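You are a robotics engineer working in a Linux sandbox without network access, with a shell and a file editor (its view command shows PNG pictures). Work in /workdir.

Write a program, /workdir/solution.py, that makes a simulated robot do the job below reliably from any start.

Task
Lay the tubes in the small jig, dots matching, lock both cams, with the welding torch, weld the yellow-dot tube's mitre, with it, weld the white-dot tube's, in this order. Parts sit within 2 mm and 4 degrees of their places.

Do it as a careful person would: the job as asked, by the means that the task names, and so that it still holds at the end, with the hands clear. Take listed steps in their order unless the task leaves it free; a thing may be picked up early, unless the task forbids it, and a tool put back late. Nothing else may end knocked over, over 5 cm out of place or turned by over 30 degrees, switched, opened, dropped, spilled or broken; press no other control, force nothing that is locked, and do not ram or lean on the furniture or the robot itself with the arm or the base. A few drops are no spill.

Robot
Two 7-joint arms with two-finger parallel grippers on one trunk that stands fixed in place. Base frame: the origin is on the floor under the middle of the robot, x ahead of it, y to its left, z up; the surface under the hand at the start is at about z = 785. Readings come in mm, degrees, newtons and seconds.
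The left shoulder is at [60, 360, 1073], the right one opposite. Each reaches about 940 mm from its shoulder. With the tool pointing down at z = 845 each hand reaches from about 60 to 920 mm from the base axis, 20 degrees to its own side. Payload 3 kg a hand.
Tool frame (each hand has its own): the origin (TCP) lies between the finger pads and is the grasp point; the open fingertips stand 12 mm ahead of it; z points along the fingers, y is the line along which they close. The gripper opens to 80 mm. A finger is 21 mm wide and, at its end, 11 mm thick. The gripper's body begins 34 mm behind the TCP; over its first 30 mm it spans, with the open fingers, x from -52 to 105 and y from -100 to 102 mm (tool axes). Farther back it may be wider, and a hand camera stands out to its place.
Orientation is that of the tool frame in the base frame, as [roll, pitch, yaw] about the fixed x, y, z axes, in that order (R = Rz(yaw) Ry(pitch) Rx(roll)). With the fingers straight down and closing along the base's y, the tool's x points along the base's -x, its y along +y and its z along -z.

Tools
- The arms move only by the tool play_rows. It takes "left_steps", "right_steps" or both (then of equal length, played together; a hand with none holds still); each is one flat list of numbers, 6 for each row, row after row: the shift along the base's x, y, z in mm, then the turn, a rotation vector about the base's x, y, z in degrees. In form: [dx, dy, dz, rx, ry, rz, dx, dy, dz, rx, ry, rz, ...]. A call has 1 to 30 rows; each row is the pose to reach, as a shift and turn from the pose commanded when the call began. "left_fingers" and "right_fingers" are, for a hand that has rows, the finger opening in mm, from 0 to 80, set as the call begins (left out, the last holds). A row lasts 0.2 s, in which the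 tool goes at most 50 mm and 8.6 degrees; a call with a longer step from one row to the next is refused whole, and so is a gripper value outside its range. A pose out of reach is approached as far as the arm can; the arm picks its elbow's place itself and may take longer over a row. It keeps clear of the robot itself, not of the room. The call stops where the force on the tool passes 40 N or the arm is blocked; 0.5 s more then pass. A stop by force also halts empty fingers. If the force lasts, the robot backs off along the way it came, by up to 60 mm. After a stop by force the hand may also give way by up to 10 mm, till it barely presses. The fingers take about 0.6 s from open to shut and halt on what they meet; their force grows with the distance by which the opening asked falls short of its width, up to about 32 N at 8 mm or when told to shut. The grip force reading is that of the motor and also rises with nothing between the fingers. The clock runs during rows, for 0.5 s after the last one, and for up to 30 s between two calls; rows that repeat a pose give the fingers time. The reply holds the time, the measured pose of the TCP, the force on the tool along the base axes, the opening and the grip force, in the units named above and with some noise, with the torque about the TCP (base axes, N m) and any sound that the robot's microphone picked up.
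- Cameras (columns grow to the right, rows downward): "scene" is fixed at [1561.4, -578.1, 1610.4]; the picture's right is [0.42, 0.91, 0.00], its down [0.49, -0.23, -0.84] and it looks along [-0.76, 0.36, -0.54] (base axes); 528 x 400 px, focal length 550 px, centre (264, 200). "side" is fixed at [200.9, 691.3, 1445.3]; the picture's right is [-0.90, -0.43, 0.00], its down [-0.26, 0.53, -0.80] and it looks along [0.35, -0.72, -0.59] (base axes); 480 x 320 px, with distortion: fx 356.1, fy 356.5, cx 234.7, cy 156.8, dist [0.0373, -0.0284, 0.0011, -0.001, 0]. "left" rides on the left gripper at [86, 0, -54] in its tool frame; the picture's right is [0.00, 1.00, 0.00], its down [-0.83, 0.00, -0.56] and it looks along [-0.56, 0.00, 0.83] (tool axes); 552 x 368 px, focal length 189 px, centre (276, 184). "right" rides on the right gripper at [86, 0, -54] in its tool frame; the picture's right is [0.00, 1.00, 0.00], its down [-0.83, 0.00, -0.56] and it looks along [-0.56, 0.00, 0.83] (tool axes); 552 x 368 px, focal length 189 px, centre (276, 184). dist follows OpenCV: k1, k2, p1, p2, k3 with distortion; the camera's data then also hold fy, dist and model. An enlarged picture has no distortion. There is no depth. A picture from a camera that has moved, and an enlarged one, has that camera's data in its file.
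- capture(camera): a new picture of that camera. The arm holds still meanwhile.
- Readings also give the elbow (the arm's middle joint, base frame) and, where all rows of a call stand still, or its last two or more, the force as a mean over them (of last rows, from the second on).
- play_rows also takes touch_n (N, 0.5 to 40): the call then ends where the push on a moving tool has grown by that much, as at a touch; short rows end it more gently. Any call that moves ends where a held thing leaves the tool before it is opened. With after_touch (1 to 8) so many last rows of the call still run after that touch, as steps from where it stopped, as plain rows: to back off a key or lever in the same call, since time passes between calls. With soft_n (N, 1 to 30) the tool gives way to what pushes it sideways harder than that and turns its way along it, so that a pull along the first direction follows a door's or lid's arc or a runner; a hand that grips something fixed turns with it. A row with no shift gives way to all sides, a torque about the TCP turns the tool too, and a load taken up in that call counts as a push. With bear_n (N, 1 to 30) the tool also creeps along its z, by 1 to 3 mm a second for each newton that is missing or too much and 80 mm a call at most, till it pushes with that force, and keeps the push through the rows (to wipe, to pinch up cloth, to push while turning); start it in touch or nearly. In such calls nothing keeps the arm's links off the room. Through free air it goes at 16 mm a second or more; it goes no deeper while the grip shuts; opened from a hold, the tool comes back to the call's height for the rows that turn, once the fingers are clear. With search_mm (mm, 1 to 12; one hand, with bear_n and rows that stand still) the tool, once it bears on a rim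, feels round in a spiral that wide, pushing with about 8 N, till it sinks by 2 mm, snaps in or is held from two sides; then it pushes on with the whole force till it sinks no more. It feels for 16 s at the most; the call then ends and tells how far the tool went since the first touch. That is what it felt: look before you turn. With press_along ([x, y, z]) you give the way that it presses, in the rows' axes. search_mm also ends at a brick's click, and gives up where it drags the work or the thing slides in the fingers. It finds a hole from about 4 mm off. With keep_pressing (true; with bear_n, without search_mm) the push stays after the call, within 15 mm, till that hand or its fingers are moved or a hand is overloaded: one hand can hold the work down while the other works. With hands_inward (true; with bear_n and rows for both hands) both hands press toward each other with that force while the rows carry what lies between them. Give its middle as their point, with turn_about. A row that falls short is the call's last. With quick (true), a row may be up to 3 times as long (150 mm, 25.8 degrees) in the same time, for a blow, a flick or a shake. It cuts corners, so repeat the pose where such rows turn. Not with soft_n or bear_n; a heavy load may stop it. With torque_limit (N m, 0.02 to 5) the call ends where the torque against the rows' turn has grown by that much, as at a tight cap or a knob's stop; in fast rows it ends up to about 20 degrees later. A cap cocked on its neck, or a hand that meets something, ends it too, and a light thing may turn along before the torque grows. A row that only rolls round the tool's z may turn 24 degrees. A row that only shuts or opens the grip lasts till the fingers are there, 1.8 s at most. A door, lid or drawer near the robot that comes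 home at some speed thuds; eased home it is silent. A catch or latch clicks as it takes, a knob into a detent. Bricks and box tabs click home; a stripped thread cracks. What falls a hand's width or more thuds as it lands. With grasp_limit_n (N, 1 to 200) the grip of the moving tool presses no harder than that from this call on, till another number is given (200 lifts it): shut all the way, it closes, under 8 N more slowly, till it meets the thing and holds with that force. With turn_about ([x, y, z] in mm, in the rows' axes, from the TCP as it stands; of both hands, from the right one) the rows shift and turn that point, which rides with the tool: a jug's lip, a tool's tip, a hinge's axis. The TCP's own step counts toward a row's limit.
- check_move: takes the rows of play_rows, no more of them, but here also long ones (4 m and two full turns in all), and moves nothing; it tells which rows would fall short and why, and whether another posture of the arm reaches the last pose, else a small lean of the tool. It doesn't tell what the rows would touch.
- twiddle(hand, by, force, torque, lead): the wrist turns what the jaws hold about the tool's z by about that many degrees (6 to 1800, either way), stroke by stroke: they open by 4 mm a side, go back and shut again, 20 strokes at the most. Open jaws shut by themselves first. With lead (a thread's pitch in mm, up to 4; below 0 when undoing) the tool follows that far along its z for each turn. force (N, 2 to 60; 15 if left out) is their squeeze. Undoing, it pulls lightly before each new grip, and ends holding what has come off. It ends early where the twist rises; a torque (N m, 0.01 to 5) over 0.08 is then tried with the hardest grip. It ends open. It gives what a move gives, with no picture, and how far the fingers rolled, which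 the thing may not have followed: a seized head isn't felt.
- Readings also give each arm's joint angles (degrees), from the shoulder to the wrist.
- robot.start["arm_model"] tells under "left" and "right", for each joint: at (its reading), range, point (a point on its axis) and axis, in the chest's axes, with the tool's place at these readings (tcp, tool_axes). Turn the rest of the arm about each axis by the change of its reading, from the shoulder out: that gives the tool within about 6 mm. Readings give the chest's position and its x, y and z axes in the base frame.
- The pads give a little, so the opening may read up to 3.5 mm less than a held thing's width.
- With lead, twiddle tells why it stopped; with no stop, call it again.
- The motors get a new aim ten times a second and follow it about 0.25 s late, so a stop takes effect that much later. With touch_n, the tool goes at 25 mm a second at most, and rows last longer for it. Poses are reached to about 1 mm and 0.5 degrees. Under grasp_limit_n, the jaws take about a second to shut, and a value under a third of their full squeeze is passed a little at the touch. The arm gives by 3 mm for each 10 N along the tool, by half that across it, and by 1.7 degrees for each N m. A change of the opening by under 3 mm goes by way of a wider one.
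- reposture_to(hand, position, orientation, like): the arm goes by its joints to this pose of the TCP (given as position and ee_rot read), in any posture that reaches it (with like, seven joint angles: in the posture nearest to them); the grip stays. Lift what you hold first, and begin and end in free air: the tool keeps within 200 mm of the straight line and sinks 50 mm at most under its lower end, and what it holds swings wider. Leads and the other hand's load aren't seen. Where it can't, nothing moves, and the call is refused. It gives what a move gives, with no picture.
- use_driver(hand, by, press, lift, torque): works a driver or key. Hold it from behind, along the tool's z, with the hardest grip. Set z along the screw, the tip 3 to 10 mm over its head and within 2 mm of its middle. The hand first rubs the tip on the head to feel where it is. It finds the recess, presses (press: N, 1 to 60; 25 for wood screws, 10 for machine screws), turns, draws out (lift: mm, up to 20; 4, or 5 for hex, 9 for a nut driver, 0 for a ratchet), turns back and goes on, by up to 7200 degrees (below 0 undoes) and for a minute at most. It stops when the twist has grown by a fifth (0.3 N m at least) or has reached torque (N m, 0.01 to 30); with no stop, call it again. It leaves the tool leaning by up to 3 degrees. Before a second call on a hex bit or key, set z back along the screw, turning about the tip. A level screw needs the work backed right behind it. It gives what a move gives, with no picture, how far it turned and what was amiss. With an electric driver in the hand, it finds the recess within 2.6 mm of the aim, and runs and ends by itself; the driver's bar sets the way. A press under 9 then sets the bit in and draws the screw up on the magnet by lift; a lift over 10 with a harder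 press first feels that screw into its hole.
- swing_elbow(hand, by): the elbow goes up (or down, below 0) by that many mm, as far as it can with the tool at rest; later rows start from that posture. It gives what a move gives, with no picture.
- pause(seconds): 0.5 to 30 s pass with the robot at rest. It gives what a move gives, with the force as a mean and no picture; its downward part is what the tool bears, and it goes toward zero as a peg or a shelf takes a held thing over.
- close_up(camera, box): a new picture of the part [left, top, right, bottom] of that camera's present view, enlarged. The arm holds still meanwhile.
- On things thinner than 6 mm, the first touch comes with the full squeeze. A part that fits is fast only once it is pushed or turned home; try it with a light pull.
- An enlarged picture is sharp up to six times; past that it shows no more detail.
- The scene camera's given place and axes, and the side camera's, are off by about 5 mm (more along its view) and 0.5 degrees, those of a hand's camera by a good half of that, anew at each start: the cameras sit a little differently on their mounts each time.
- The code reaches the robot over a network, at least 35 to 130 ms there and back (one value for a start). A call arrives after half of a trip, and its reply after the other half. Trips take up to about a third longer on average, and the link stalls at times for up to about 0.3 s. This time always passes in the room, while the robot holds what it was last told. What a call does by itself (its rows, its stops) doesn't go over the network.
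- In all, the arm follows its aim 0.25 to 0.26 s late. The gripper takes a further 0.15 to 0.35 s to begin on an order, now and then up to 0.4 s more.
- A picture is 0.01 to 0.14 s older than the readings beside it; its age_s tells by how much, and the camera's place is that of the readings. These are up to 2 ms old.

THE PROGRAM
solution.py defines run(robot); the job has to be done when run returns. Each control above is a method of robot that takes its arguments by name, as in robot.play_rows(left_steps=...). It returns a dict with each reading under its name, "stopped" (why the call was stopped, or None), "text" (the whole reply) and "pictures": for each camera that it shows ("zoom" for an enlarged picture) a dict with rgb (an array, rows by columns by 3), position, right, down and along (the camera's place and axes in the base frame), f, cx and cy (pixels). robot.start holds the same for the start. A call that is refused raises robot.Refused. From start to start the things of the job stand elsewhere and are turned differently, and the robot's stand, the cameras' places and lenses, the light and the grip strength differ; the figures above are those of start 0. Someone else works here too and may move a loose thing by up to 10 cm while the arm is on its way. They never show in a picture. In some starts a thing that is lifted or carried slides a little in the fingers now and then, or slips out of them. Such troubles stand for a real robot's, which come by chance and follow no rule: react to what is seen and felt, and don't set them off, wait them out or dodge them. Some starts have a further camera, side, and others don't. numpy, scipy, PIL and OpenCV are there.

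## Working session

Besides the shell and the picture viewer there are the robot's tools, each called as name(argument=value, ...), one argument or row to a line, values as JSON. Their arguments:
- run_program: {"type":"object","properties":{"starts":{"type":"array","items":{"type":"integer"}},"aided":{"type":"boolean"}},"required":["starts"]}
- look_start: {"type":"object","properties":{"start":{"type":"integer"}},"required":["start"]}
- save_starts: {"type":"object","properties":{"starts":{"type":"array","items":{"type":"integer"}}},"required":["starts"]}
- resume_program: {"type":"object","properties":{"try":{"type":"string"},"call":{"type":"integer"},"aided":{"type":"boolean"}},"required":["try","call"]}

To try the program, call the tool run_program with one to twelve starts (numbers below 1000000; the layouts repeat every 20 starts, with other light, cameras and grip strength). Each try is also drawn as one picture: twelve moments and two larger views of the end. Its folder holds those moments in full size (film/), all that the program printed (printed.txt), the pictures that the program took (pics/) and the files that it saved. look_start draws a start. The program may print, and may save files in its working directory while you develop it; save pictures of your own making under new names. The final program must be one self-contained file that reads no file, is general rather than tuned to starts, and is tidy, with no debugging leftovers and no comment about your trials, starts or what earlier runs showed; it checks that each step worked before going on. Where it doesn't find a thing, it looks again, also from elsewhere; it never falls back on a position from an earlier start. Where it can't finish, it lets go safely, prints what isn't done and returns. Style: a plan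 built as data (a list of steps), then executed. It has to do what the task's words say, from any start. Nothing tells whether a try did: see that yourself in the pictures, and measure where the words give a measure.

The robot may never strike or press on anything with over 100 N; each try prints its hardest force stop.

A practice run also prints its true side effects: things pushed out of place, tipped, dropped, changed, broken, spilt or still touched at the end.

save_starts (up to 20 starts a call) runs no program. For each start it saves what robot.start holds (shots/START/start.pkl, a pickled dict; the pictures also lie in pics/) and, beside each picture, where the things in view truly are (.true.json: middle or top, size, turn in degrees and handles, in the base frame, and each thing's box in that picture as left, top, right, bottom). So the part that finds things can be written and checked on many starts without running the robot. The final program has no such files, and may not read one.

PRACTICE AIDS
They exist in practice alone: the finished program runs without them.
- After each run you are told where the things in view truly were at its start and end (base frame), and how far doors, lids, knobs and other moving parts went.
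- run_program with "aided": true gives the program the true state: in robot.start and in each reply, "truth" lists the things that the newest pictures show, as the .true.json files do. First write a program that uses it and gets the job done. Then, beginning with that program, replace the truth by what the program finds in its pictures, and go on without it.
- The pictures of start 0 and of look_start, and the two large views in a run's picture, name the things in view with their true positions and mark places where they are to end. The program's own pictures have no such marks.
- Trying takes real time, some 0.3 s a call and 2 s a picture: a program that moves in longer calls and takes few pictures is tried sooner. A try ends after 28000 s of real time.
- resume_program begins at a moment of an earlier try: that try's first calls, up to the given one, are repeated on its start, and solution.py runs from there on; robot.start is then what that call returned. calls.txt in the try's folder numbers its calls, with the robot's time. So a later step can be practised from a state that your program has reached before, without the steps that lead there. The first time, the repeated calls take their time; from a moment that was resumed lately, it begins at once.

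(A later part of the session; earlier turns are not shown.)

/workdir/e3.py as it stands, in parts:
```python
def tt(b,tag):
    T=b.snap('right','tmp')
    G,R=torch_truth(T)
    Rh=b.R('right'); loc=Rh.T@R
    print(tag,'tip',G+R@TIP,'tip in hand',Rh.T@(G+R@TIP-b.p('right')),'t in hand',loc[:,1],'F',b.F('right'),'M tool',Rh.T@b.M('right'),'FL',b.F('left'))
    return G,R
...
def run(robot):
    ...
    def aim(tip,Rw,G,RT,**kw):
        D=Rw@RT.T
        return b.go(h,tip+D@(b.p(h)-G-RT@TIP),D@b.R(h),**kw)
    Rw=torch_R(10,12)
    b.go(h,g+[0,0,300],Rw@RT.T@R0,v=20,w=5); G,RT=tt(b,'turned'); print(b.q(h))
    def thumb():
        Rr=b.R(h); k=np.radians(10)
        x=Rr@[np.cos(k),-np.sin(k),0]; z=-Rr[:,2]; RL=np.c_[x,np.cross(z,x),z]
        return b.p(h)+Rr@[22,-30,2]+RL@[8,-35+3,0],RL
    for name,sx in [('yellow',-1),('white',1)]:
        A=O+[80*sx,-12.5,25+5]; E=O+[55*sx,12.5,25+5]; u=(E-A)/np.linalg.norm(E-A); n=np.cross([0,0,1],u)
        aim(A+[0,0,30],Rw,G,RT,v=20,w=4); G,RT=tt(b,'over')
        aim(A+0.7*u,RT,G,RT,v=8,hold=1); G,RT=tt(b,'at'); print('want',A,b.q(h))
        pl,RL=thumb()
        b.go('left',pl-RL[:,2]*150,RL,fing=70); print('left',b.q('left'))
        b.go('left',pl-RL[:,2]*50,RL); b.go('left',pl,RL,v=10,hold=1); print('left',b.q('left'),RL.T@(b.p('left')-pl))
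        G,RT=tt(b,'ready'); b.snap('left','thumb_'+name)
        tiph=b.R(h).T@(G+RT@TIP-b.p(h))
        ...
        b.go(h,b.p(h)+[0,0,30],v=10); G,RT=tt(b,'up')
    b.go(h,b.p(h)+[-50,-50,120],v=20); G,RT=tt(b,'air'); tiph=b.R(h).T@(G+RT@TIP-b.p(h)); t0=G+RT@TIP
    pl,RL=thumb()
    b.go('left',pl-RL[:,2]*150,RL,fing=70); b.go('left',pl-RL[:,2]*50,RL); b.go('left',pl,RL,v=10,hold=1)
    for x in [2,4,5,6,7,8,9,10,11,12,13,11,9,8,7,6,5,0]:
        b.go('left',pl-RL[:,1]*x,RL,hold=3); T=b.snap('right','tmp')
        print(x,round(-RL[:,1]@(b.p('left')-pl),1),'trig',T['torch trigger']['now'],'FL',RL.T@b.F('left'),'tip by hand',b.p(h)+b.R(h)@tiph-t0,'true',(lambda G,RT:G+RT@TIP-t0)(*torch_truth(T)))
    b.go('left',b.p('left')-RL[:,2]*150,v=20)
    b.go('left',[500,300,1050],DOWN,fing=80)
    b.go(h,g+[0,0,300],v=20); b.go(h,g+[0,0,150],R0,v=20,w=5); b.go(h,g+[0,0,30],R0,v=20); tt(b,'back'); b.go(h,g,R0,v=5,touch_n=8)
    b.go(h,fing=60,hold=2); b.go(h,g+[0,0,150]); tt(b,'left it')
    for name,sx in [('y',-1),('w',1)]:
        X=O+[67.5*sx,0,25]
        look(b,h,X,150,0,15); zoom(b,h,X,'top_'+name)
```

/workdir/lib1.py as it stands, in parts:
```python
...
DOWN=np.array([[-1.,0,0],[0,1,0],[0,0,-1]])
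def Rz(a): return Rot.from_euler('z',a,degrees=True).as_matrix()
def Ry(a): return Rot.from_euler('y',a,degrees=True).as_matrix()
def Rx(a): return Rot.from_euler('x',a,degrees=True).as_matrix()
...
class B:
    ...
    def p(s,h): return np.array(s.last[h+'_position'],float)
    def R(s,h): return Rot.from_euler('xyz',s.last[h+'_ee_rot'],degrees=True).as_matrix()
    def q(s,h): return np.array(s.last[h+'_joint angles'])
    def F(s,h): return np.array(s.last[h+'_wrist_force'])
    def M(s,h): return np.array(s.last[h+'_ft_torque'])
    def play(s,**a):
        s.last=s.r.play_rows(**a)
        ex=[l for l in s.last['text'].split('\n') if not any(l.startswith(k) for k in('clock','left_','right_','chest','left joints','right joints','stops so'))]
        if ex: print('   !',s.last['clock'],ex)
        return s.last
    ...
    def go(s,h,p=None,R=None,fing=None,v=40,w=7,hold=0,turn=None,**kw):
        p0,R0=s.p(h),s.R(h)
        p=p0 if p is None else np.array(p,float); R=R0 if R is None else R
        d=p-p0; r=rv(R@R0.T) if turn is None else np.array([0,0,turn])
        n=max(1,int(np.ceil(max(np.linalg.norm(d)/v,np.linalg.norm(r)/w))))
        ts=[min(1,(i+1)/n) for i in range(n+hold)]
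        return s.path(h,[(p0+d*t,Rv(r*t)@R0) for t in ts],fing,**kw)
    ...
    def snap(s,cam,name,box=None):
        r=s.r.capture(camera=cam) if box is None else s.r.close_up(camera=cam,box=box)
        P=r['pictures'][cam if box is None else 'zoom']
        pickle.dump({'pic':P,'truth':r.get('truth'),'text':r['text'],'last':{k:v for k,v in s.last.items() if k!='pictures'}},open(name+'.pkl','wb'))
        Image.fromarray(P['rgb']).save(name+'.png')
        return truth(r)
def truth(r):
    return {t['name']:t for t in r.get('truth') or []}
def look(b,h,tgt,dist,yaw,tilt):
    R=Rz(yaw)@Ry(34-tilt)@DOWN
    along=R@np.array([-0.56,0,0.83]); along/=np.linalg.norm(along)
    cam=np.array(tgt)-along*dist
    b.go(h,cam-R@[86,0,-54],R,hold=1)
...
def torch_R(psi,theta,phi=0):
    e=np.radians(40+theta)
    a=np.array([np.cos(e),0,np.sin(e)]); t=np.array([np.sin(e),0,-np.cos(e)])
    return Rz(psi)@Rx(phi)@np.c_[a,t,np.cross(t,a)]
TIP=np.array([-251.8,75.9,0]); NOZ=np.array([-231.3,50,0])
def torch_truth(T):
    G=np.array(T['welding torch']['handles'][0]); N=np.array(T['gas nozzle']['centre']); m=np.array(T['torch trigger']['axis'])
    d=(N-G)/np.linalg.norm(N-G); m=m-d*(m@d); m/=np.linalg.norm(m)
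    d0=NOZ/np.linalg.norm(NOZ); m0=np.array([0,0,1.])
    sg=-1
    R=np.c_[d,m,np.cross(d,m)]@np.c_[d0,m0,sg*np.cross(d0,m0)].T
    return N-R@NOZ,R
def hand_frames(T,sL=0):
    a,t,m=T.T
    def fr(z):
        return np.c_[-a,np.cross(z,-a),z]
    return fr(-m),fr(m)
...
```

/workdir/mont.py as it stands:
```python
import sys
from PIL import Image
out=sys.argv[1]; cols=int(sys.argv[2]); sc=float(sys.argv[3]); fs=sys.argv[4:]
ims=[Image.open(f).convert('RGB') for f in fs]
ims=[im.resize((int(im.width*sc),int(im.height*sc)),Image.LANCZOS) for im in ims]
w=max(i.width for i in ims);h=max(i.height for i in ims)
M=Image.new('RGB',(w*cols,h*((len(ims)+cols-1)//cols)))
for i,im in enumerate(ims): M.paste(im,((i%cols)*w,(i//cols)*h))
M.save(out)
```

View /workdir/v/w15.png

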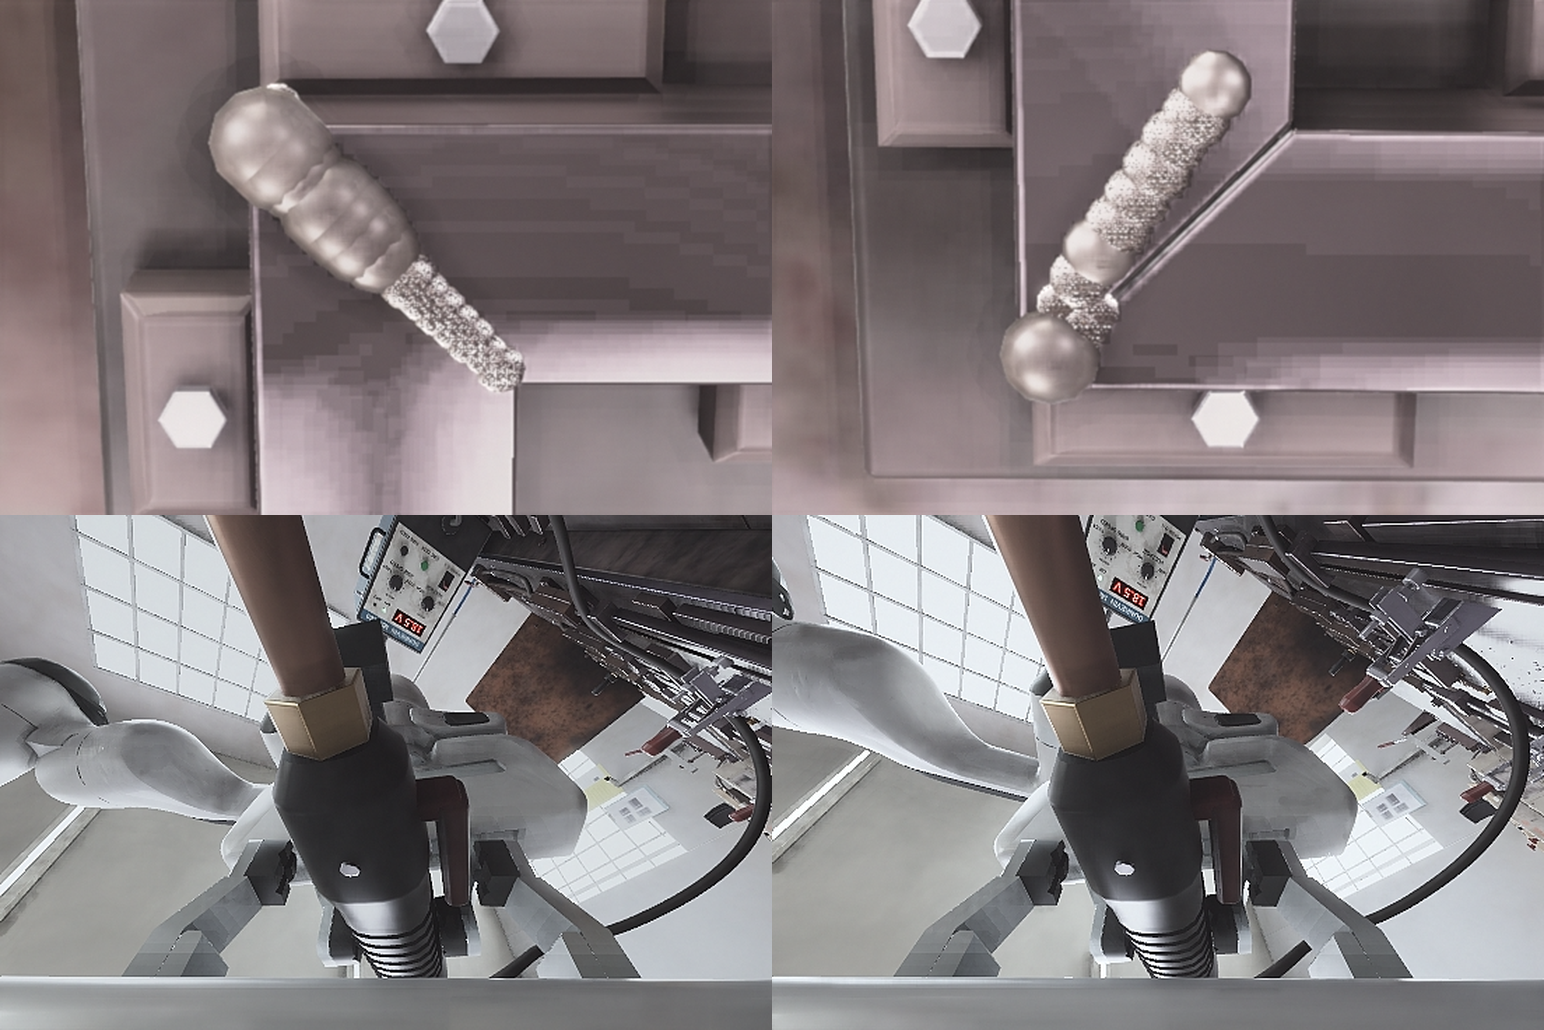

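```bash
cd /workdir && python3 - <<'EOF'
s=open('e3.py').read()
i=s.index("    for name,sx in [('yellow',-1),('white',1)]:"); j=s.index("    b.go('left',[500,300,1050]")
new='''    for th in (25,0,12):
        aim(O+[0,0,70],torch_R(10,th),G,RT,v=20,w=4); G,RT=tt(b,'theta %d'%th); print(b.last['right_finger_gap'],b.last['right_grip_force'])
    for name,sx in [('yellow',-1),('white',1)]:
        A=O+[80*sx,-12.5,25+5]; E=O+[55*sx,12.5,25+5]; u=(E-A)/np.linalg.norm(E-A); n=np.cross([0,0,1],u)
        aim(A+[0,0,30],Rw,G,RT,v=20,w=4); G,RT=tt(b,'over')
        aim(A+1.2*u,RT,G,RT,v=8,hold=1); G,RT=tt(b,'at'); print('want',A,b.q(h)); b.snap(h,'r0_'+name)
        tiph=b.R(h).T@(G+RT@TIP-b.p(h))
        pl,RL=thumb()
        b.go('left',pl-RL[:,2]*150,RL,fing=70); print('left',b.q('left'))
        b.go('left',pl-RL[:,2]*50,RL); b.go('left',pl,RL,v=10,hold=1); b.go('left',pl-RL[:,1]*5.5,RL,v=3,hold=1); print('left',b.q('left'),RL.T@(b.p('left')-pl))
        G,RT=tt(b,'ready'); b.snap(h,'r1_'+name); print('by hand',b.p(h)+b.R(h)@tiph-A)
        tiph=b.R(h).T@(G+RT@TIP-b.p(h))
        for s0,s1,w0,w1 in [(1.2,17.7,1,0),(17.7,34.2,0,1)]:
            if s0<5:
                e=A+u*s0+[0.5,0,0]-(b.p(h)+b.R(h)@tiph); print('corr',e)
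                rows=[float(x) for x in np.r_[e,0,0,0]]*2; b.play(left_steps=rows,right_steps=rows); print('by hand',b.p(h)+b.R(h)@tiph-A-u*s0)
            N=int(round((s1-s0)/1.0)); ss=np.r_[[0]*(1+w0),np.arange(1,N+1)*(s1-s0)/N,[s1-s0]*(1+w1)]
            pl,RL=thumb(); x0=-RL[:,1]@(b.p('left')-pl); print('x0',x0)
            xs=np.r_[[10.2-x0]*(len(ss)-1),4.5-x0]
            b.play(left_steps=[float(x) for a,w in zip(ss,xs) for x in np.r_[u*a-RL[:,1]*w,0,0,0]],right_steps=[float(x) for a in ss for x in np.r_[u*a,0,0,0]])
            print('by hand',b.p(h)+b.R(h)@tiph-A-u*s1)
            G,RT=tt(b,'after'); print('want',A+s1*u)
        b.snap(h,'r2_'+name)
        b.go('left',b.p('left')+RL[:,1]*6,v=6); b.go('left',b.p('left')-RL[:,2]*150,v=20)
        b.go(h,b.p(h)+[0,0,30],v=10); G,RT=tt(b,'up')
'''
s=s[:i]+new+s[j:]
s=s.replace("look(b,h,X,150,0,15)","look(b,h,X,150,0,10)")
open('e4.py','w').write(s)
EOF
cat lib1.py e4.py > solution.py
```

```text
(no output)
```

resume_program(
  try="012_start20",
  call=66,
  aided=true,
)

```text
start 20: the program ran to its end; ended at 210 s after 70 calls; force stops 0; side effects: none; picture: runs/016_start20/film.png
truly, at the start (base frame, mm): mitred bar middle [576.0, 131.0, 797.0], turned 91.0 degrees; yellow-dot tube middle [558.0, 191.0, 797.0], turned -5.0 degrees; white-dot tube middle [537.0, 298.0, 797.0], turned 149.0 degrees; welding torch middle [583.0, -399.0, 801.0], turned -1.0 degrees; yellow cam lever middle [560.0, 10.0, 811.0], turned to 90.0 degrees (shut 0.0, open 90.0); torch trigger middle [593.0, -380.0, 801.0], turned to -0.0 degrees (shut 0.0, open 8.0); white cam lever middle [670.0, 10.0, 811.0], turned to 90.0 degrees (shut 0.0, open 90.0); angle bracket middle [787.0, -100.0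, 804.0], turned -90.0 degrees; fillet base plate middle [770.0, -100.0, 787.0], turned -90.0 degrees; butt joint plate middle [764.0, 340.0, 787.0], turned -90.0 degrees; channel offcut middle [810.0, 29.0, 810.0], turned -90.0 degrees; gas nozzle middle [466.0, -520.0, 800.0], turned -1.0 degrees; butt joint plate middle [816.0, 340.0, 787.0], turned -90.0 degrees
truly, at the end (base frame, mm): mitred bar middle [615.0, -138.0, 807.0], turned -90.0 degrees; yellow-dot tube middle [547.0, -81.0, 807.0], turned -90.0 degrees; white-dot tube middle [682.0, -80.0, 807.0], turned -90.0 degrees; welding torch middle [588.0, -400.0, 802.0], turned 4.0 degrees; angle bracket middle [787.0, -100.0, 804.0], turned -90.0 degrees; fillet base plate middle [770.0, -100.0, 787.0], turned -90.0 degrees; white cam lever middle [683.0, 22.0, 811.0], turned to 0.0 degrees (shut 0.0, open 90.0); channel offcut middle [810.0, 29.0, 810.0], turned -90.0 degrees; yellow cam lever middle [548.0, 22.0, 811.0], turned to 0.8 degrees (shut 0.0, open 90.0); near frame rail middle [945.0, -58.0, 869.0], turned -90.0 degrees; channel offcut middle [810.0, 106.0, 810.0], turned -92.0 degrees; torch trigger middle [596.0, -380.0, 802.0], turned to -0.0 degrees (shut 0.0, open 8.0); torch cable middle [926.0, -371.0, 856.0]; near clamp arm middle [969.0, -331.0, 900.0], turned to 1.3 degrees (shut 0.0, open 85.0); near clamp handle middle [1001.0, -331.0, 950.0], turned to -0.0 degrees (shut 0.0, open 60.0); butt joint plate middle [764.0, 340.0, 787.0], turned -90.0 degrees
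truly, parts that move: yellow cam lever turns from 0 (shut) to 90 (open) degrees: 90 at the start, 0.8 to 90 on the way, 0.8 at the end; torch trigger turns from 0 (shut) to 8 (open) degrees: -0 at the start, -0 to 2 on the way, -0 at the end; white cam lever turns from 0 (shut) to 90 (open) degrees: 90 at the start, 0 to 90 on the way, 0 at the end; near clamp arm turns from 0 (shut) to 85 (open) degrees: 1.3 at the start, 1.3 to 1.3 on the way, 1.3 at the end; near clamp handle turns from 0 (shut) to 60 (open) degrees: -0 at the start, -0 to -0 on the way, -0 at the end; first ram pusher slides from 0 (shut) to 25 (open) mm: 21.7 at the start, 21.7 to 21.7 on the way, 21.7 at the end
F [-1.3 -1.3 -4.7] M tool [0.1  0.01 0.4 ] FL [ 0.7  0.6 -1.5]
want [ 547.52 -137.48  825.  ]
x0 4.816958643727479
   ! 156.6 ['heard: click']
by hand [0.69 1.37 0.43]
after tip [ 560.84 -125.01  824.93] tip in hand [257.62 -76.15 -33.58] t in hand [ 0.   -1.    0.01] F [-1.3 -1.5 -4. ] M tool [0.16 0.05 0.37] FL [ 1.8  0.9 -1.2]
want [ 559.18 -125.82  825.  ]
up tip [ 560.96 -125.    854.96] tip in hand [257.65 -75.87 -33.83] t in hand [ 0.   -1.    0.01] F [ 0.9 -0.1 -6.4] M tool [ 0.07 -0.04  0.42] FL [0.5 1.1 0.1]
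over tip [ 695.74 -149.32  855.93] tip in hand [257.32 -75.84 -33.38] t in hand [ 0.   -1.    0.02] F [-0.7  0.2 -6.7] M tool [0.1  0.   0.31] FL [-2.3 -0.1 -0.6]
at tip [ 694.74 -148.43  824.93] tip in hand [257.59 -75.68 -33.73] t in hand [ 0.   -1.    0.02] F [ 0.5  0.5 -5.9] M tool [0.02 0.   0.28] FL [ 0.1 -0.3  0.2]
want [ 695. -150.  825.] [ -5.8  51.4  11.4  67.8  85.6  91.7 -80.1]
left [ 40.5  43.4 -37.7  86.8 114.2  86.9 -91.8]
left [ 44.5  54.8 -32.3  66.7 120.   72.  -85.6] [-0.08 -5.04  0.36]
ready tip [ 693.76 -149.41  824.93] tip in hand [257.36 -75.97 -33.34] t in hand [-0.   -1.    0.02] F [-2.3 -1.2 -5.6] M tool [0.1  0.01 0.32] FL [ 2.3  0.7 -0.6]
by hand [-1.57  0.17 -0.11]
corr [0.89 0.26 0.07]
by hand [ 0.98  0.26 -0.06]
x0 5.313231017696467
   ! 177.1 ['heard: click']
by hand [ 1.04  0.2  -0.56]
after tip [ 683.76 -137.41  823.93] tip in hand [257.62 -76.44 -33.53] t in hand [-0.   -1.    0.01] F [-1.6 -1.  -4.2] M tool [ 0.09 -0.    0.32] FL [ 0.3  0.1 -1.4]
want [ 682.48 -137.48  825.  ]
x0 5.122249333800028
   ! 181.9 ['heard: click']
by hand [ 1.21  0.63 -0.96]
after tip [ 671.76 -125.41  823.93] tip in hand [257.61 -75.79 -33.54] t in hand [-0.   -1.    0.01] F [-1.8 -1.1 -6. ] M tool [ 0.11 -0.01  0.32] FL [ 1.6  0.5 -1.9]
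want [ 670.82 -125.82  825.  ]
up tip [ 671.56 -125.44  853.88] tip in hand [258.   -75.35 -34.44] t in hand [ 0.01 -1.    0.02] F [-0.1 -0.3 -7.1] M tool [ 0.08 -0.05  0.35] FL [ 0.7  0.  -0.2]
back tip [ 474.87 -553.86  793.23] tip in hand [255.11 -82.83  40.12] t in hand [-0.03 -1.   -0.  ] F [-1.   1.2 -5.3] M tool [-0.02 -0.03 -0.11] FL [0.8 0.4 0.5]
   ! 202.4 ["stopped in row 7 (right hand): the force on the tool changed by as much as was asked; the commanded pose now lies on the row's line, as far along as the tool got"]
left it tip [ 485.8  -563.8   801.31] tip in hand [250.95 -96.29 152.49] t in hand [-0.09 -1.    0.02] F [-0.5 -0.7 -1.3] M tool [-0.02 -0.01  0.01] FL [-0.4 -0.1  0.2]
```

```bash
cd /workdir && R=runs/016_start20 && head -34 $R/printed.txt | cut -c1-200; python3 mont.py v/w16.png 2 1.4 $R/top_y.png $R/top_w.png $R/r0_yellow.png $R/r2_white.png
```

```text
[ 610.99 -333.02  804.  ] [[ 0.77  0.64  0.05]
 [ 0.64 -0.76 -0.06]
 [ 0.   -0.08  1.  ]]
gripped tip [ 468.42 -553.99  801.31] tip in hand [259.29 -79.11   3.13] t in hand [-0.01 -1.    0.03] F [-0.1  0.   0.1] M tool [-0.07 -0.02  0.01] FL [-0.5  0.8  0.1]
lifted tip [ 472.88 -554.82  916.83] tip in hand [256.35 -80.49  34.89] t in hand [-0.02 -1.    0.03] F [-0.5  0.  -6.5] M tool [-0.11  0.08 -0.02] FL [-0.6  0.8  0.6]
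turned tip [ 524.93 -410.01  861.19] tip in hand [258.15 -76.1  -32.46] t in hand [ 0.   -1.    0.02] F [ 0.   0.2 -6.3] M tool [-0.01  0.07  0.34] FL [ 0.4  0.2 -0.4]
[-19.8  23.3   1.7 101.1  65.5 110.9 -90.5]
theta 25 tip [ 615.55 -138.38  865.46] tip in hand [257.95 -75.63 -33.76] t in hand [ 0.   -1.    0.02] F [ 0.4 -0.5 -7.2] M tool [ 0.07 -0.05  0.46] FL [-0.2 -0.4  0.1]
34.4 22.5
theta 0 tip [ 618.42 -137.08  862.  ] tip in hand [258.26 -75.15 -33.43] t in hand [ 0.   -1.    0.02] F [-0.2 -0.3 -6.1] M tool [0.07 0.03 0.2 ] FL [ 0.3 -0.7 -0.8]
34.4 22.1
theta 12 tip [ 612.14 -139.46  865.79] tip in hand [257.98 -76.11 -33.73] t in hand [ 0.   -1.    0.02] F [-0.8 -0.7 -5.6] M tool [0.07 0.02 0.36] FL [-0.1 -0.8  0. ]
34.4 22.1
over tip [ 534.79 -148.62  854.93] tip in hand [257.78 -75.17 -33.28] t in hand [ 0.01 -1.    0.02] F [ 0.5 -0.1 -6. ] M tool [0.05 0.   0.42] FL [0.5 0.2 0.2]
at tip [ 535.82 -149.92  825.93] tip in hand [258.01 -75.37 -33.59] t in hand [ 0.   -1.    0.01] F [-0.1 -0.5 -6.5] M tool [0.06 0.05 0.33] FL [0.6 0.3 0. ]
want [ 535. -150.  825.] [ -8.6  22.6  11.2 112.7  89.   92.3 -97. ]
left [  55.    18.2  -41.   121.3  108.4   80.9 -106.4]
left [  60.2   29.2  -33.1  106.6  120.2   70.6 -103. ] [ 0.19 -5.2  -0.87]
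ready tip [ 534.81 -149.82  825.93] tip in hand [257.84 -75.15 -32.92] t in hand [ 0.   -1.    0.02] F [-2.4  0.1 -7.2] M tool [0.09 0.01 0.41] FL [ 2.3  0.8 -0.3]
by hand [-0.08 -0.47  0.6 ]
corr [ 1.54  0.67 -0.93]
by hand [0.19 0.32 0.7 ]
x0 4.637395527036371
   ! 151.9 ['heard: click']
by hand [1.   1.21 0.96]
after tip [ 548.9  -136.99  824.94] tip in hand [258.38 -75.99 -33.75] t in hand [ 0.   -1.    0.01] F [-1.3 -1.3 -4.7] M tool [0.1  0.01 0.4 ] FL [ 0.7  0.6 -1.5]
want [ 547.52 -137.48  825.  ]
x0 4.816958643727479
   ! 156.6 ['heard: click']
by hand [0.69 1.37 0.43]
after tip [ 560.84 -125.01  824.93] tip in hand [257.62 -76.15 -33.58] t in hand [ 0.   -1.    0.01] F [-1.3 -1.5 -4. ] M tool [0.16 0.05 0.37] FL [ 1.8  0.9 -1.2]
want [ 559.18 -125.82  825.  ]
up tip [ 560.96 -125.    854.96] tip in hand [257.65 -75.87 -33.83] t in hand [ 0.   -1.    0.01] F [ 0.9 -0.1 -6.4] M tool [ 0.07 -0.04  0.42] FL [0.5 1.1 0.1]
over tip [ 695.74 -149.32  855.93] tip in hand [257.32 -75.84 -33.38] t in hand [ 0.   -1.    0.02] F [-0.7  0.2 -6.7] M tool [0.1  0.   0.31] FL [-2.3 -0.1 -0.6]
```

View /workdir/v/w16.png

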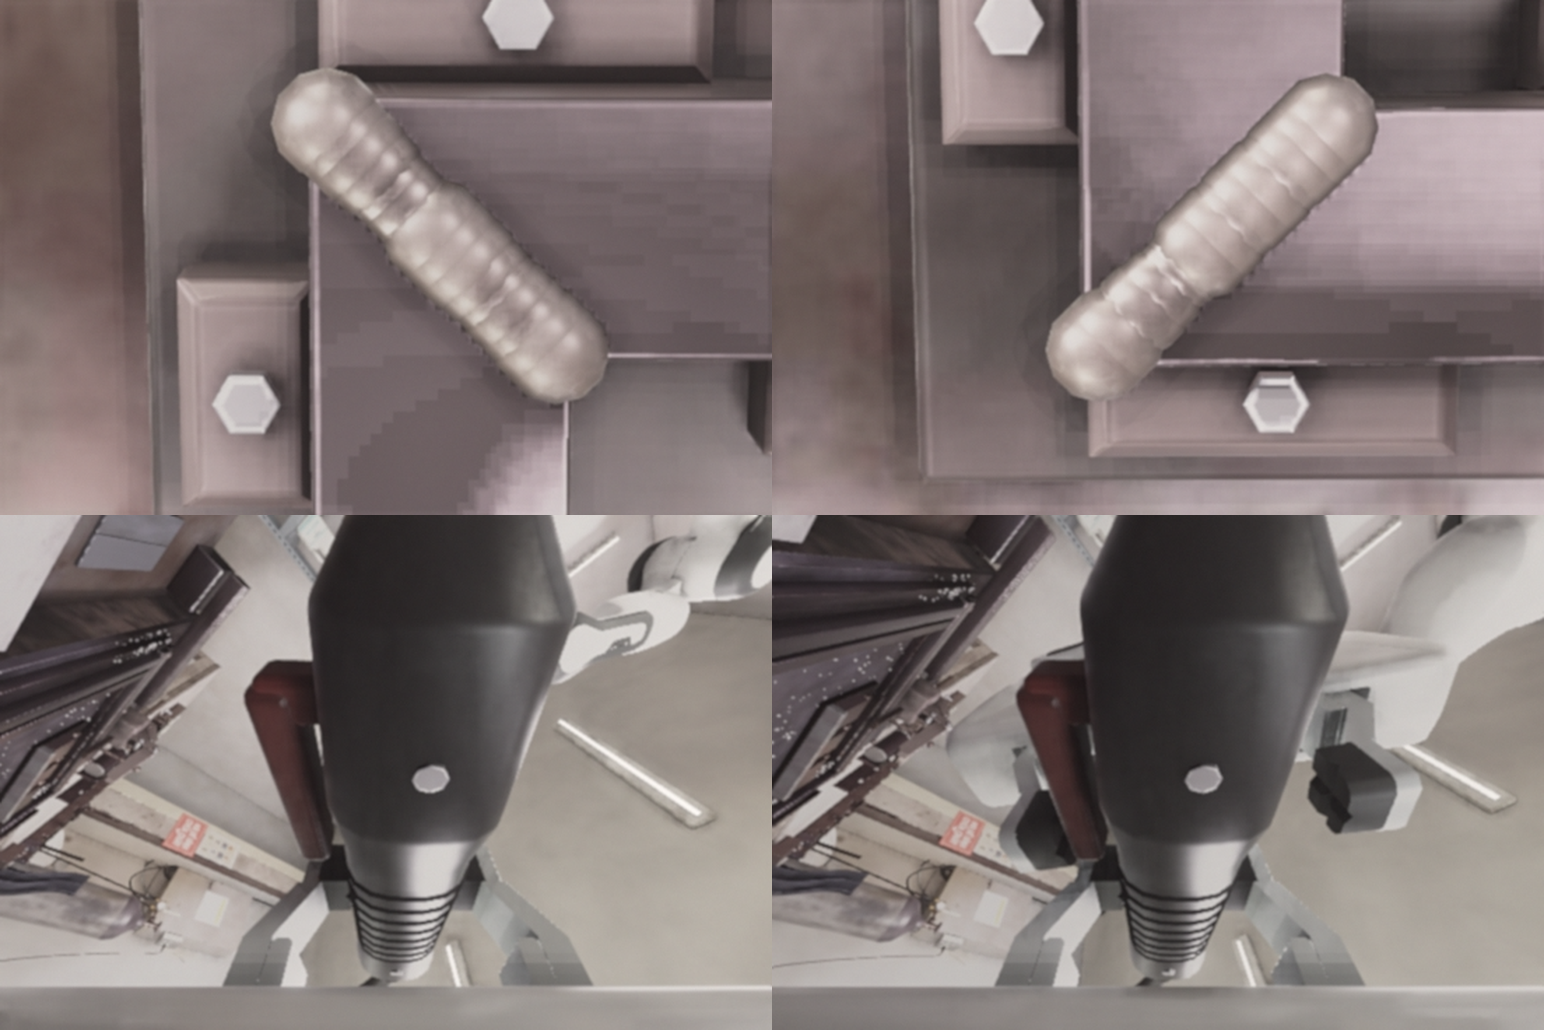

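```bash
cd /workdir && ls shots/1 shots/1/pics runs/004_start1 runs/004_start4 && python3 mont.py v/cab.png 3 1.15 shots/1/pics/*scene.png shots/4/pics/*scene.png shots/9/pics/*scene.png shots/1/pics/*side.png shots/4/pics/*side.png shots/9/pics/*side.png shots/1/pics/*right.png shots/4/pics/*right.png shots/9/pics/*right.png
```

```text
runs/004_start1:
c0.pkl
c0.png
c1.pkl
c1.png
c2.pkl
c2.png
c3.pkl
c3.png
calls.txt
film
film.png
pics
printed.txt
solution.py

runs/004_start4:
c0.pkl
c0.png
c1.pkl
c1.png
c2.pkl
c2.png
c3.pkl
c3.png
c4.pkl
c4.png
c5.pkl
c5.png
calls.txt
film
film.png
pics
printed.txt
solution.py

shots/1:
pics
start.pkl

shots/1/pics:
000_left.json
000_left.png
000_left.true.json
000_right.json
000_right.png
000_right.true.json
000_scene.json
000_scene.png
000_scene.true.json
000_side.json
000_side.png
000_side.true.json
```

View /workdir/v/cab.png

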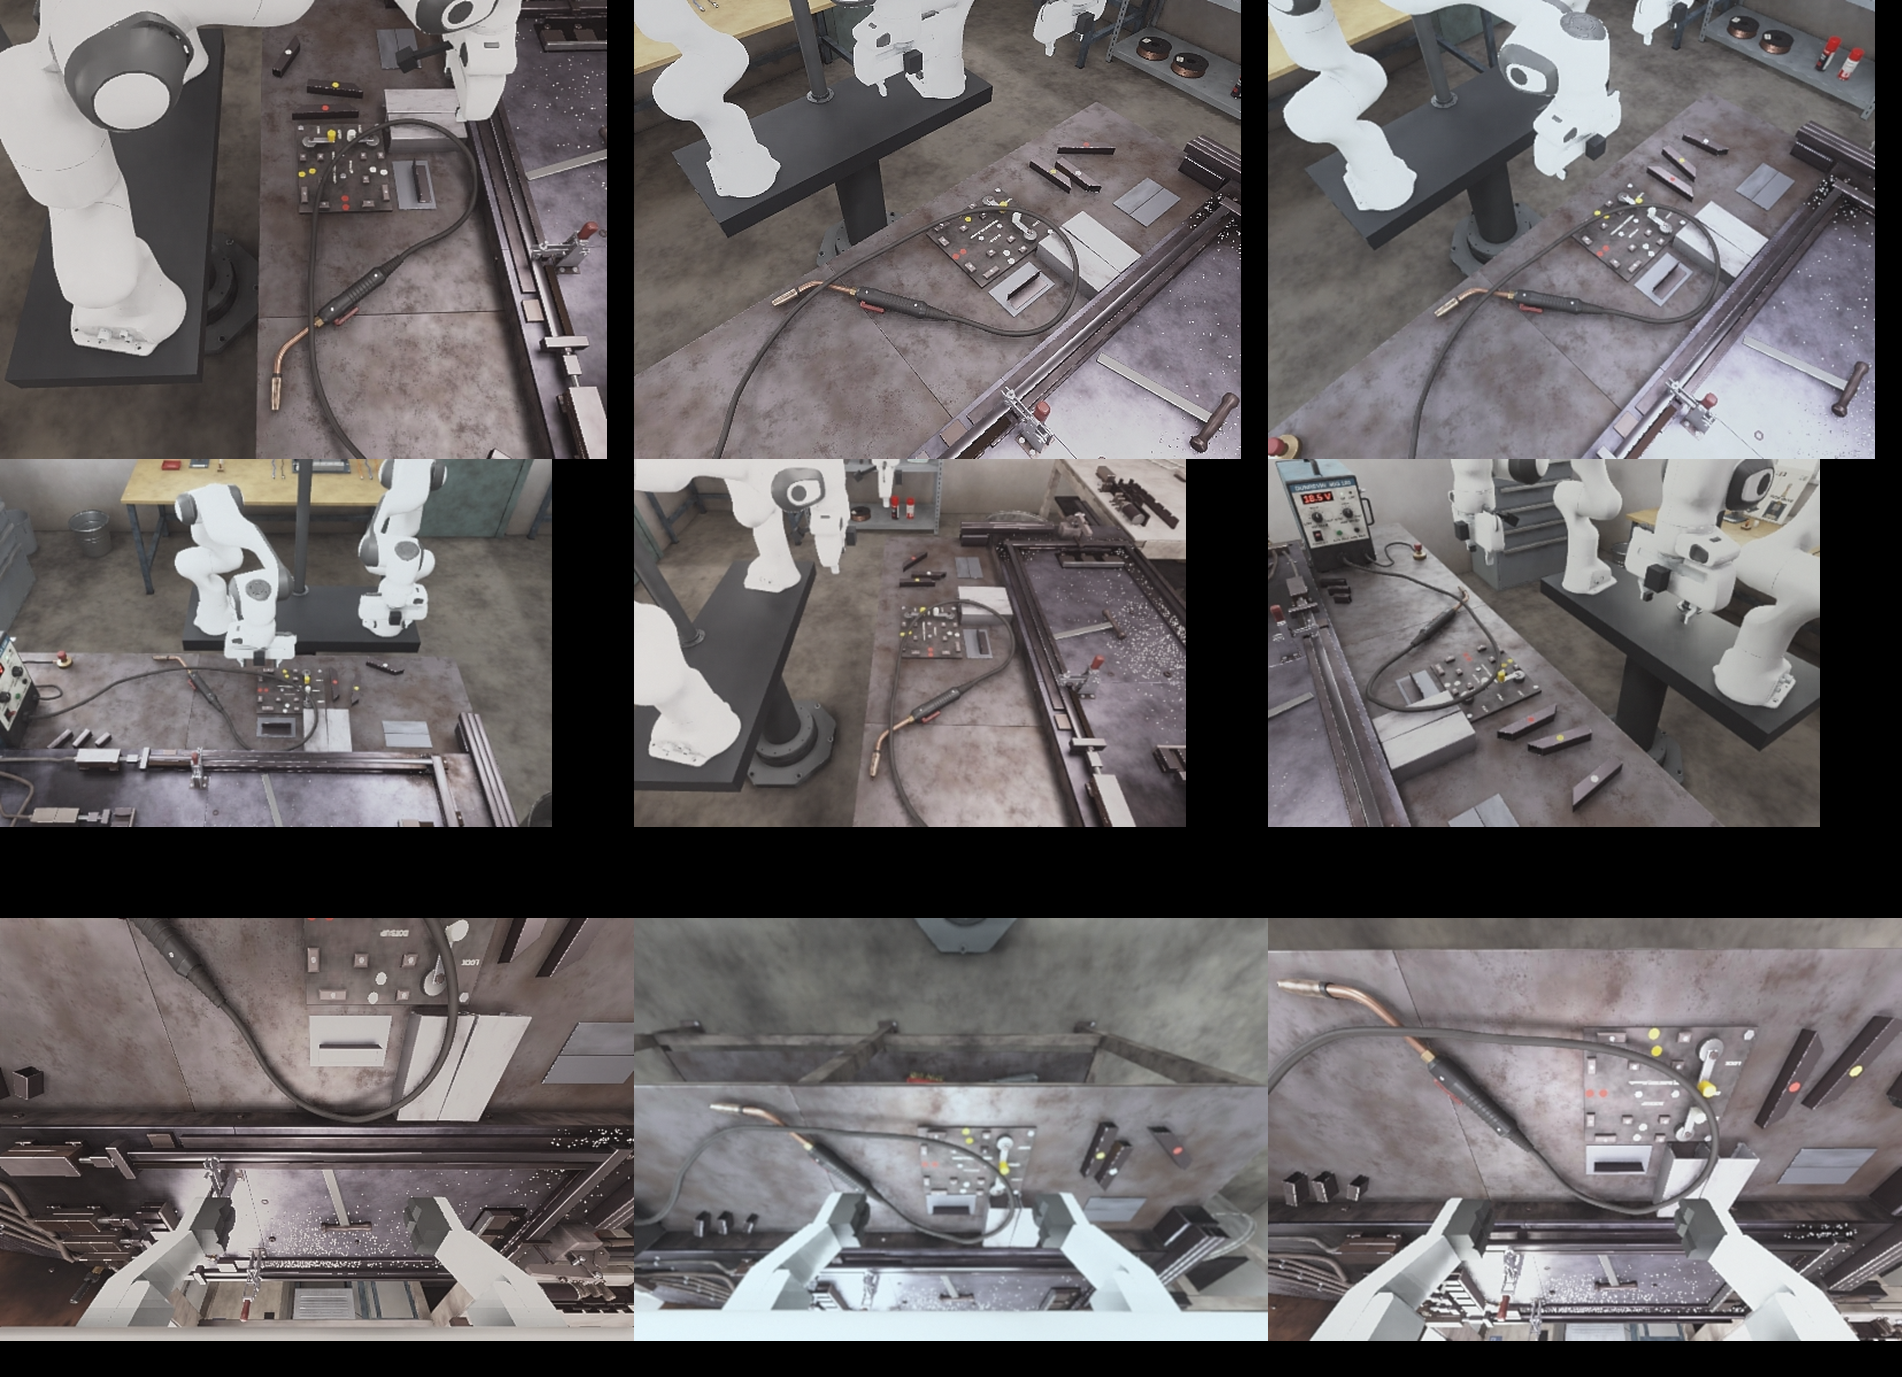

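```bash
cd /workdir && cat > e5.py <<'EOF'
def tt(b,tag):
    T=b.snap('scene',tag); T.update(b.snap('right','tmp'))
    G,R=torch_truth(T)
    Rh=b.R('right'); loc=Rh.T@R
    print(tag,'tip',G+R@TIP,'tip in hand',Rh.T@(G+R@TIP-b.p('right')),'F',b.F('right'),'M tool',Rh.T@b.M('right'),T.get('torch cable'))
    return G,R
def run(robot):
    b=B(robot); h='right'
    T=truth(robot.start)
    c=(np.array(T['white cam lever']['pivot'])+T['yellow cam lever']['pivot'])/2
    O=np.array([round(c[0]/5)*5,c[1]-147.5,795]); print(O,T.get('torch cable'))
    b.go('left',[450,480,1100])
    G,RT=torch_truth(T); print(G,RT)
    a=RT[:,0]; yaw=np.degrees(np.arctan2(a[1],a[0])); R0=Rz(yaw)@DOWN
    g=G+8*a; g[2]=802
    b.go(h,g+[0,0,100],R0,fing=60); b.go(h,g,R0,v=15,hold=1)
    b.go(h,fing=0,hold=4); tt(b,'c0')
    def ori(psi,e,roll):
        return Rz(psi)@Ry(-e)@Rx(roll)@DOWN
    b.go(h,g+[0,0,60],ori(yaw,10,0),v=15); tt(b,'c1')
    b.go(h,g+[0,0,150],ori(yaw,25,0),v=15); tt(b,'c2')
    b.go(h,g+[0,0,230],ori(yaw,40,0),v=15); tt(b,'c3')
    b.go(h,g+[0,0,300],ori(yaw-10,50,-45),v=15,w=5); tt(b,'c4')
    b.go(h,g+[40,0,340],ori(10,52,-90),v=15,w=5); tt(b,'c5')
    b.go(h,g+[40,-100,340],ori(-10,52,-90),v=15,w=5); tt(b,'c6')
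    b.go(h,g+[40,0,250],ori(0,30,-45),v=15,w=5); tt(b,'c7')
    b.go(h,g+[0,0,150],ori(10,10,0),v=15,w=5); tt(b,'c8')
    b.go(h,g+[0,0,50],ori(yaw,0,0),v=15,w=5); tt(b,'c9')
    b.go(h,g,R0,v=5,touch_n=10)
    b.go(h,fing=60,hold=2); b.go(h,g+[0,0,250]); tt(b,'ca')
EOF
cat lib1.py e5.py > solution.py; python3 -c "
exec(open('lib1.py').read())
T=torch_R(10,12); print(hand_frames(T)[0]); print(Rz(10)@Ry(-52)@Rx(-90)@DOWN); print(Rz(10)@Ry(-52)@Rx(90)@DOWN)"
```

```text
[[-0.61 -0.78 -0.17]
 [-0.11 -0.14  0.98]
 [-0.79  0.62 -0.  ]]
[[-0.61  0.78  0.17]
 [-0.11  0.14 -0.98]
 [-0.79 -0.62 -0.  ]]
[[-0.61 -0.78 -0.17]
 [-0.11 -0.14  0.98]
 [-0.79  0.62 -0.  ]]
```

```bash
cd /workdir && sed -i 's/,-45)/,45)/g; s/,-90)/,90)/g' e5.py && cat lib1.py e5.py > solution.py
```

```text
(no output)
```

run_program(
  starts=[4,1],
  aided=true,
)

```text
start 4: the program crashed; ended at 1 s after 1 calls; force stops 0; side effects: none; picture: runs/017_start4/film.png
truly, at the start (base frame, mm): mitred bar middle [610.0, 421.0, 797.0], turned -41.0 degrees; yellow-dot tube middle [625.0, 266.0, 797.0], turned 2.0 degrees; white-dot tube middle [672.0, 313.0, 797.0], turned -2.0 degrees; welding torch middle [644.0, -360.0, 801.0], turned -6.0 degrees; yellow cam lever middle [610.0, 60.0, 811.0], turned to 90.0 degrees (shut 0.0, open 90.0); butt joint plate middle [814.0, 390.0, 787.0], turned -90.0 degrees; white cam lever middle [720.0, 60.0, 811.0], turned to 90.0 degrees (shut 0.0, open 90.0)
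truly, at the end (base frame, mm): mitred bar middle [610.0, 421.0, 797.0], turned -41.0 degrees; yellow-dot tube middle [625.0, 266.0, 797.0], turned 2.0 degrees; white-dot tube middle [672.0, 313.0, 797.0], turned -2.0 degrees; welding torch middle [644.0, -360.0, 801.0], turned -6.0 degrees; yellow cam lever middle [610.0, 60.0, 811.0], turned to 90.0 degrees (shut 0.0, open 90.0); white cam lever middle [720.0, 60.0, 811.0], turned to 90.0 degrees (shut 0.0, open 90.0)
truly, parts that move: yellow cam lever turns from 0 (shut) to 90 (open) degrees: 90 at the start, 90 to 90 on the way, 90 at the end; white cam lever turns from 0 (shut) to 90 (open) degrees: 90 at the start, 90 to 90 on the way, 90 at the end
[665.  -87.5 795. ] None
Traceback (most recent call last):
  File "solution.py", line 91, in run
    G,RT=torch_truth(T); print(G,RT)
         ~~~~~~~~~~~^^^
  File "solution.py", line 67, in torch_truth
    G=np.array(T['welding torch']['handles'][0]); N=np.array(T['gas nozzle']['centre']); m=np.array(T['torch trigger']['axis'])
                                                             ~^^^^^^^^^^^^^^
KeyError: 'gas nozzle'

start 1: the program crashed; ended at 2 s after 1 calls; force stops 0; side effects: none; picture: runs/017_start1/film.png
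truly, at the start (base frame, mm): mitred bar middle [435.0, 112.0, 797.0], turned -89.0 degrees; yellow-dot tube middle [464.0, 188.0, 797.0], turned -10.0 degrees; white-dot tube middle [350.0, 308.0, 797.0], turned 63.0 degrees; welding torch middle [436.0, -430.0, 800.0], turned -3.0 degrees; near frame rail middle [795.0, -58.0, 869.0], turned -90.0 degrees; angle bracket middle [637.0, -100.0, 804.0], turned -90.0 degrees; fillet base plate middle [620.0, -100.0, 787.0], turned -90.0 degrees; near clamp handle middle [851.0, -331.0, 950.0], turned to -0.0 degrees (shut 0.0, open 60.0); near clamp arm middle [819.0, -331.0, 900.0], turned to 1.3 degrees (shut 0.0, open 85.0); channel offcut middle [660.0, 29.0, 810.0], turned -90.0 degrees; torch cable middle [531.0, -333.0, 822.0]; white cam lever middle [520.0, 10.0, 811.0], turned to 90.0 degrees (shut 0.0, open 90.0); butt joint plate middle [614.0, 340.0, 787.0], turned -90.0 degrees; channel offcut middle [660.0, 106.0, 810.0], turned -92.0 degrees; yellow cam lever middle [410.0, 10.0, 811.0], turned to 90.0 degrees (shut 0.0, open 90.0); butt joint plate middle [666.0, 340.0, 787.0], turned -90.0 degrees
truly, at the end (base frame, mm): mitred bar middle [435.0, 112.0, 797.0], turned -89.0 degrees; yellow-dot tube middle [464.0, 188.0, 797.0], turned -10.0 degrees; white-dot tube middle [350.0, 308.0, 797.0], turned 63.0 degrees; welding torch middle [436.0, -430.0, 800.0], turned -3.0 degrees; near frame rail middle [795.0, -58.0, 869.0], turned -90.0 degrees; angle bracket middle [637.0, -100.0, 804.0], turned -90.0 degrees; fillet base plate middle [620.0, -100.0, 787.0], turned -90.0 degrees; near clamp handle middle [851.0, -331.0, 950.0], turned to -0.0 degrees (shut 0.0, open 60.0); near clamp arm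 middle [819.0, -331.0, 900.0], turned to 1.3 degrees (shut 0.0, open 85.0); channel offcut middle [660.0, 29.0, 810.0], turned -90.0 degrees; torch cable middle [531.0, -333.0, 822.0]; white cam lever middle [520.0, 10.0, 811.0], turned to 90.0 degrees (shut 0.0, open 90.0); box section offcut middle [680.0, 542.0, 812.0], turned 0.0 degrees; butt joint plate middle [614.0, 340.0, 787.0], turned -90.0 degrees; channel offcut middle [660.0, 106.0, 810.0], turned -92.0 degrees; butt joint plate middle [666.0, 340.0, 787.0], turned -90.0 degrees
truly, parts that move: near clamp handle turns from 0 (shut) to 60 (open) degrees: -0 at the start, -0 to -0 on the way, -0 at the end; near clamp arm turns from 0 (shut) to 85 (open) degrees: 1.3 at the start, 1.3 to 1.3 on the way, 1.3 at the end; white cam lever turns from 0 (shut) to 90 (open) degrees: 90 at the start, 90 to 90 on the way, 90 at the end; yellow cam lever turns from 0 (shut) to 90 (open) degrees: 90 at the start, 90 to 90 on the way, 90 at the end
[ 465.  -137.5  795. ] {'name': 'torch cable', 'centre': [531.0, -333.0, 822.0], 'corners': [[719.0, -24.0, 839.0], [495.0, -2.0, 824.0], [625.0, -922.0, 840.0], [625.0, -922.0, 840.0]], 'top_z': 845.0}
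Traceback (most recent call last):
  File "solution.py", line 91, in run
    G,RT=torch_truth(T); print(G,RT)
         ~~~~~~~~~~~^^^
  File "solution.py", line 67, in torch_truth
    G=np.array(T['welding torch']['handles'][0]); N=np.array(T['gas nozzle']['centre']); m=np.array(T['torch trigger']['axis'])
                                                             ~^^^^^^^^^^^^^^
KeyError: 'gas nozzle'
```

```bash
cd /workdir && python3 - <<'EOF'
s=open('e5.py').read()
s=s.replace("    G,RT=torch_truth(T); print(G,RT)\n","    look(b,h,O+[-30,-300,0],330,0,25); T.update(b.snap(h,'look'))\n    G,RT=torch_truth(T); print(G,RT)\n")
s=s.replace("T=b.snap('scene',tag); T.update(b.snap('right','tmp'))\n    G,R=torch_truth(T)","T=b.snap('scene',tag); T.update(b.snap('side',tag+'s')); T.update(b.snap('right','tmp'))\n    try: G,R=torch_truth(T)\n    except KeyError: G,R=np.zeros(3),np.eye(3)")
open('e5.py','w').write(s)
EOF
cat lib1.py e5.py > solution.py
```

```text
(no output)
```

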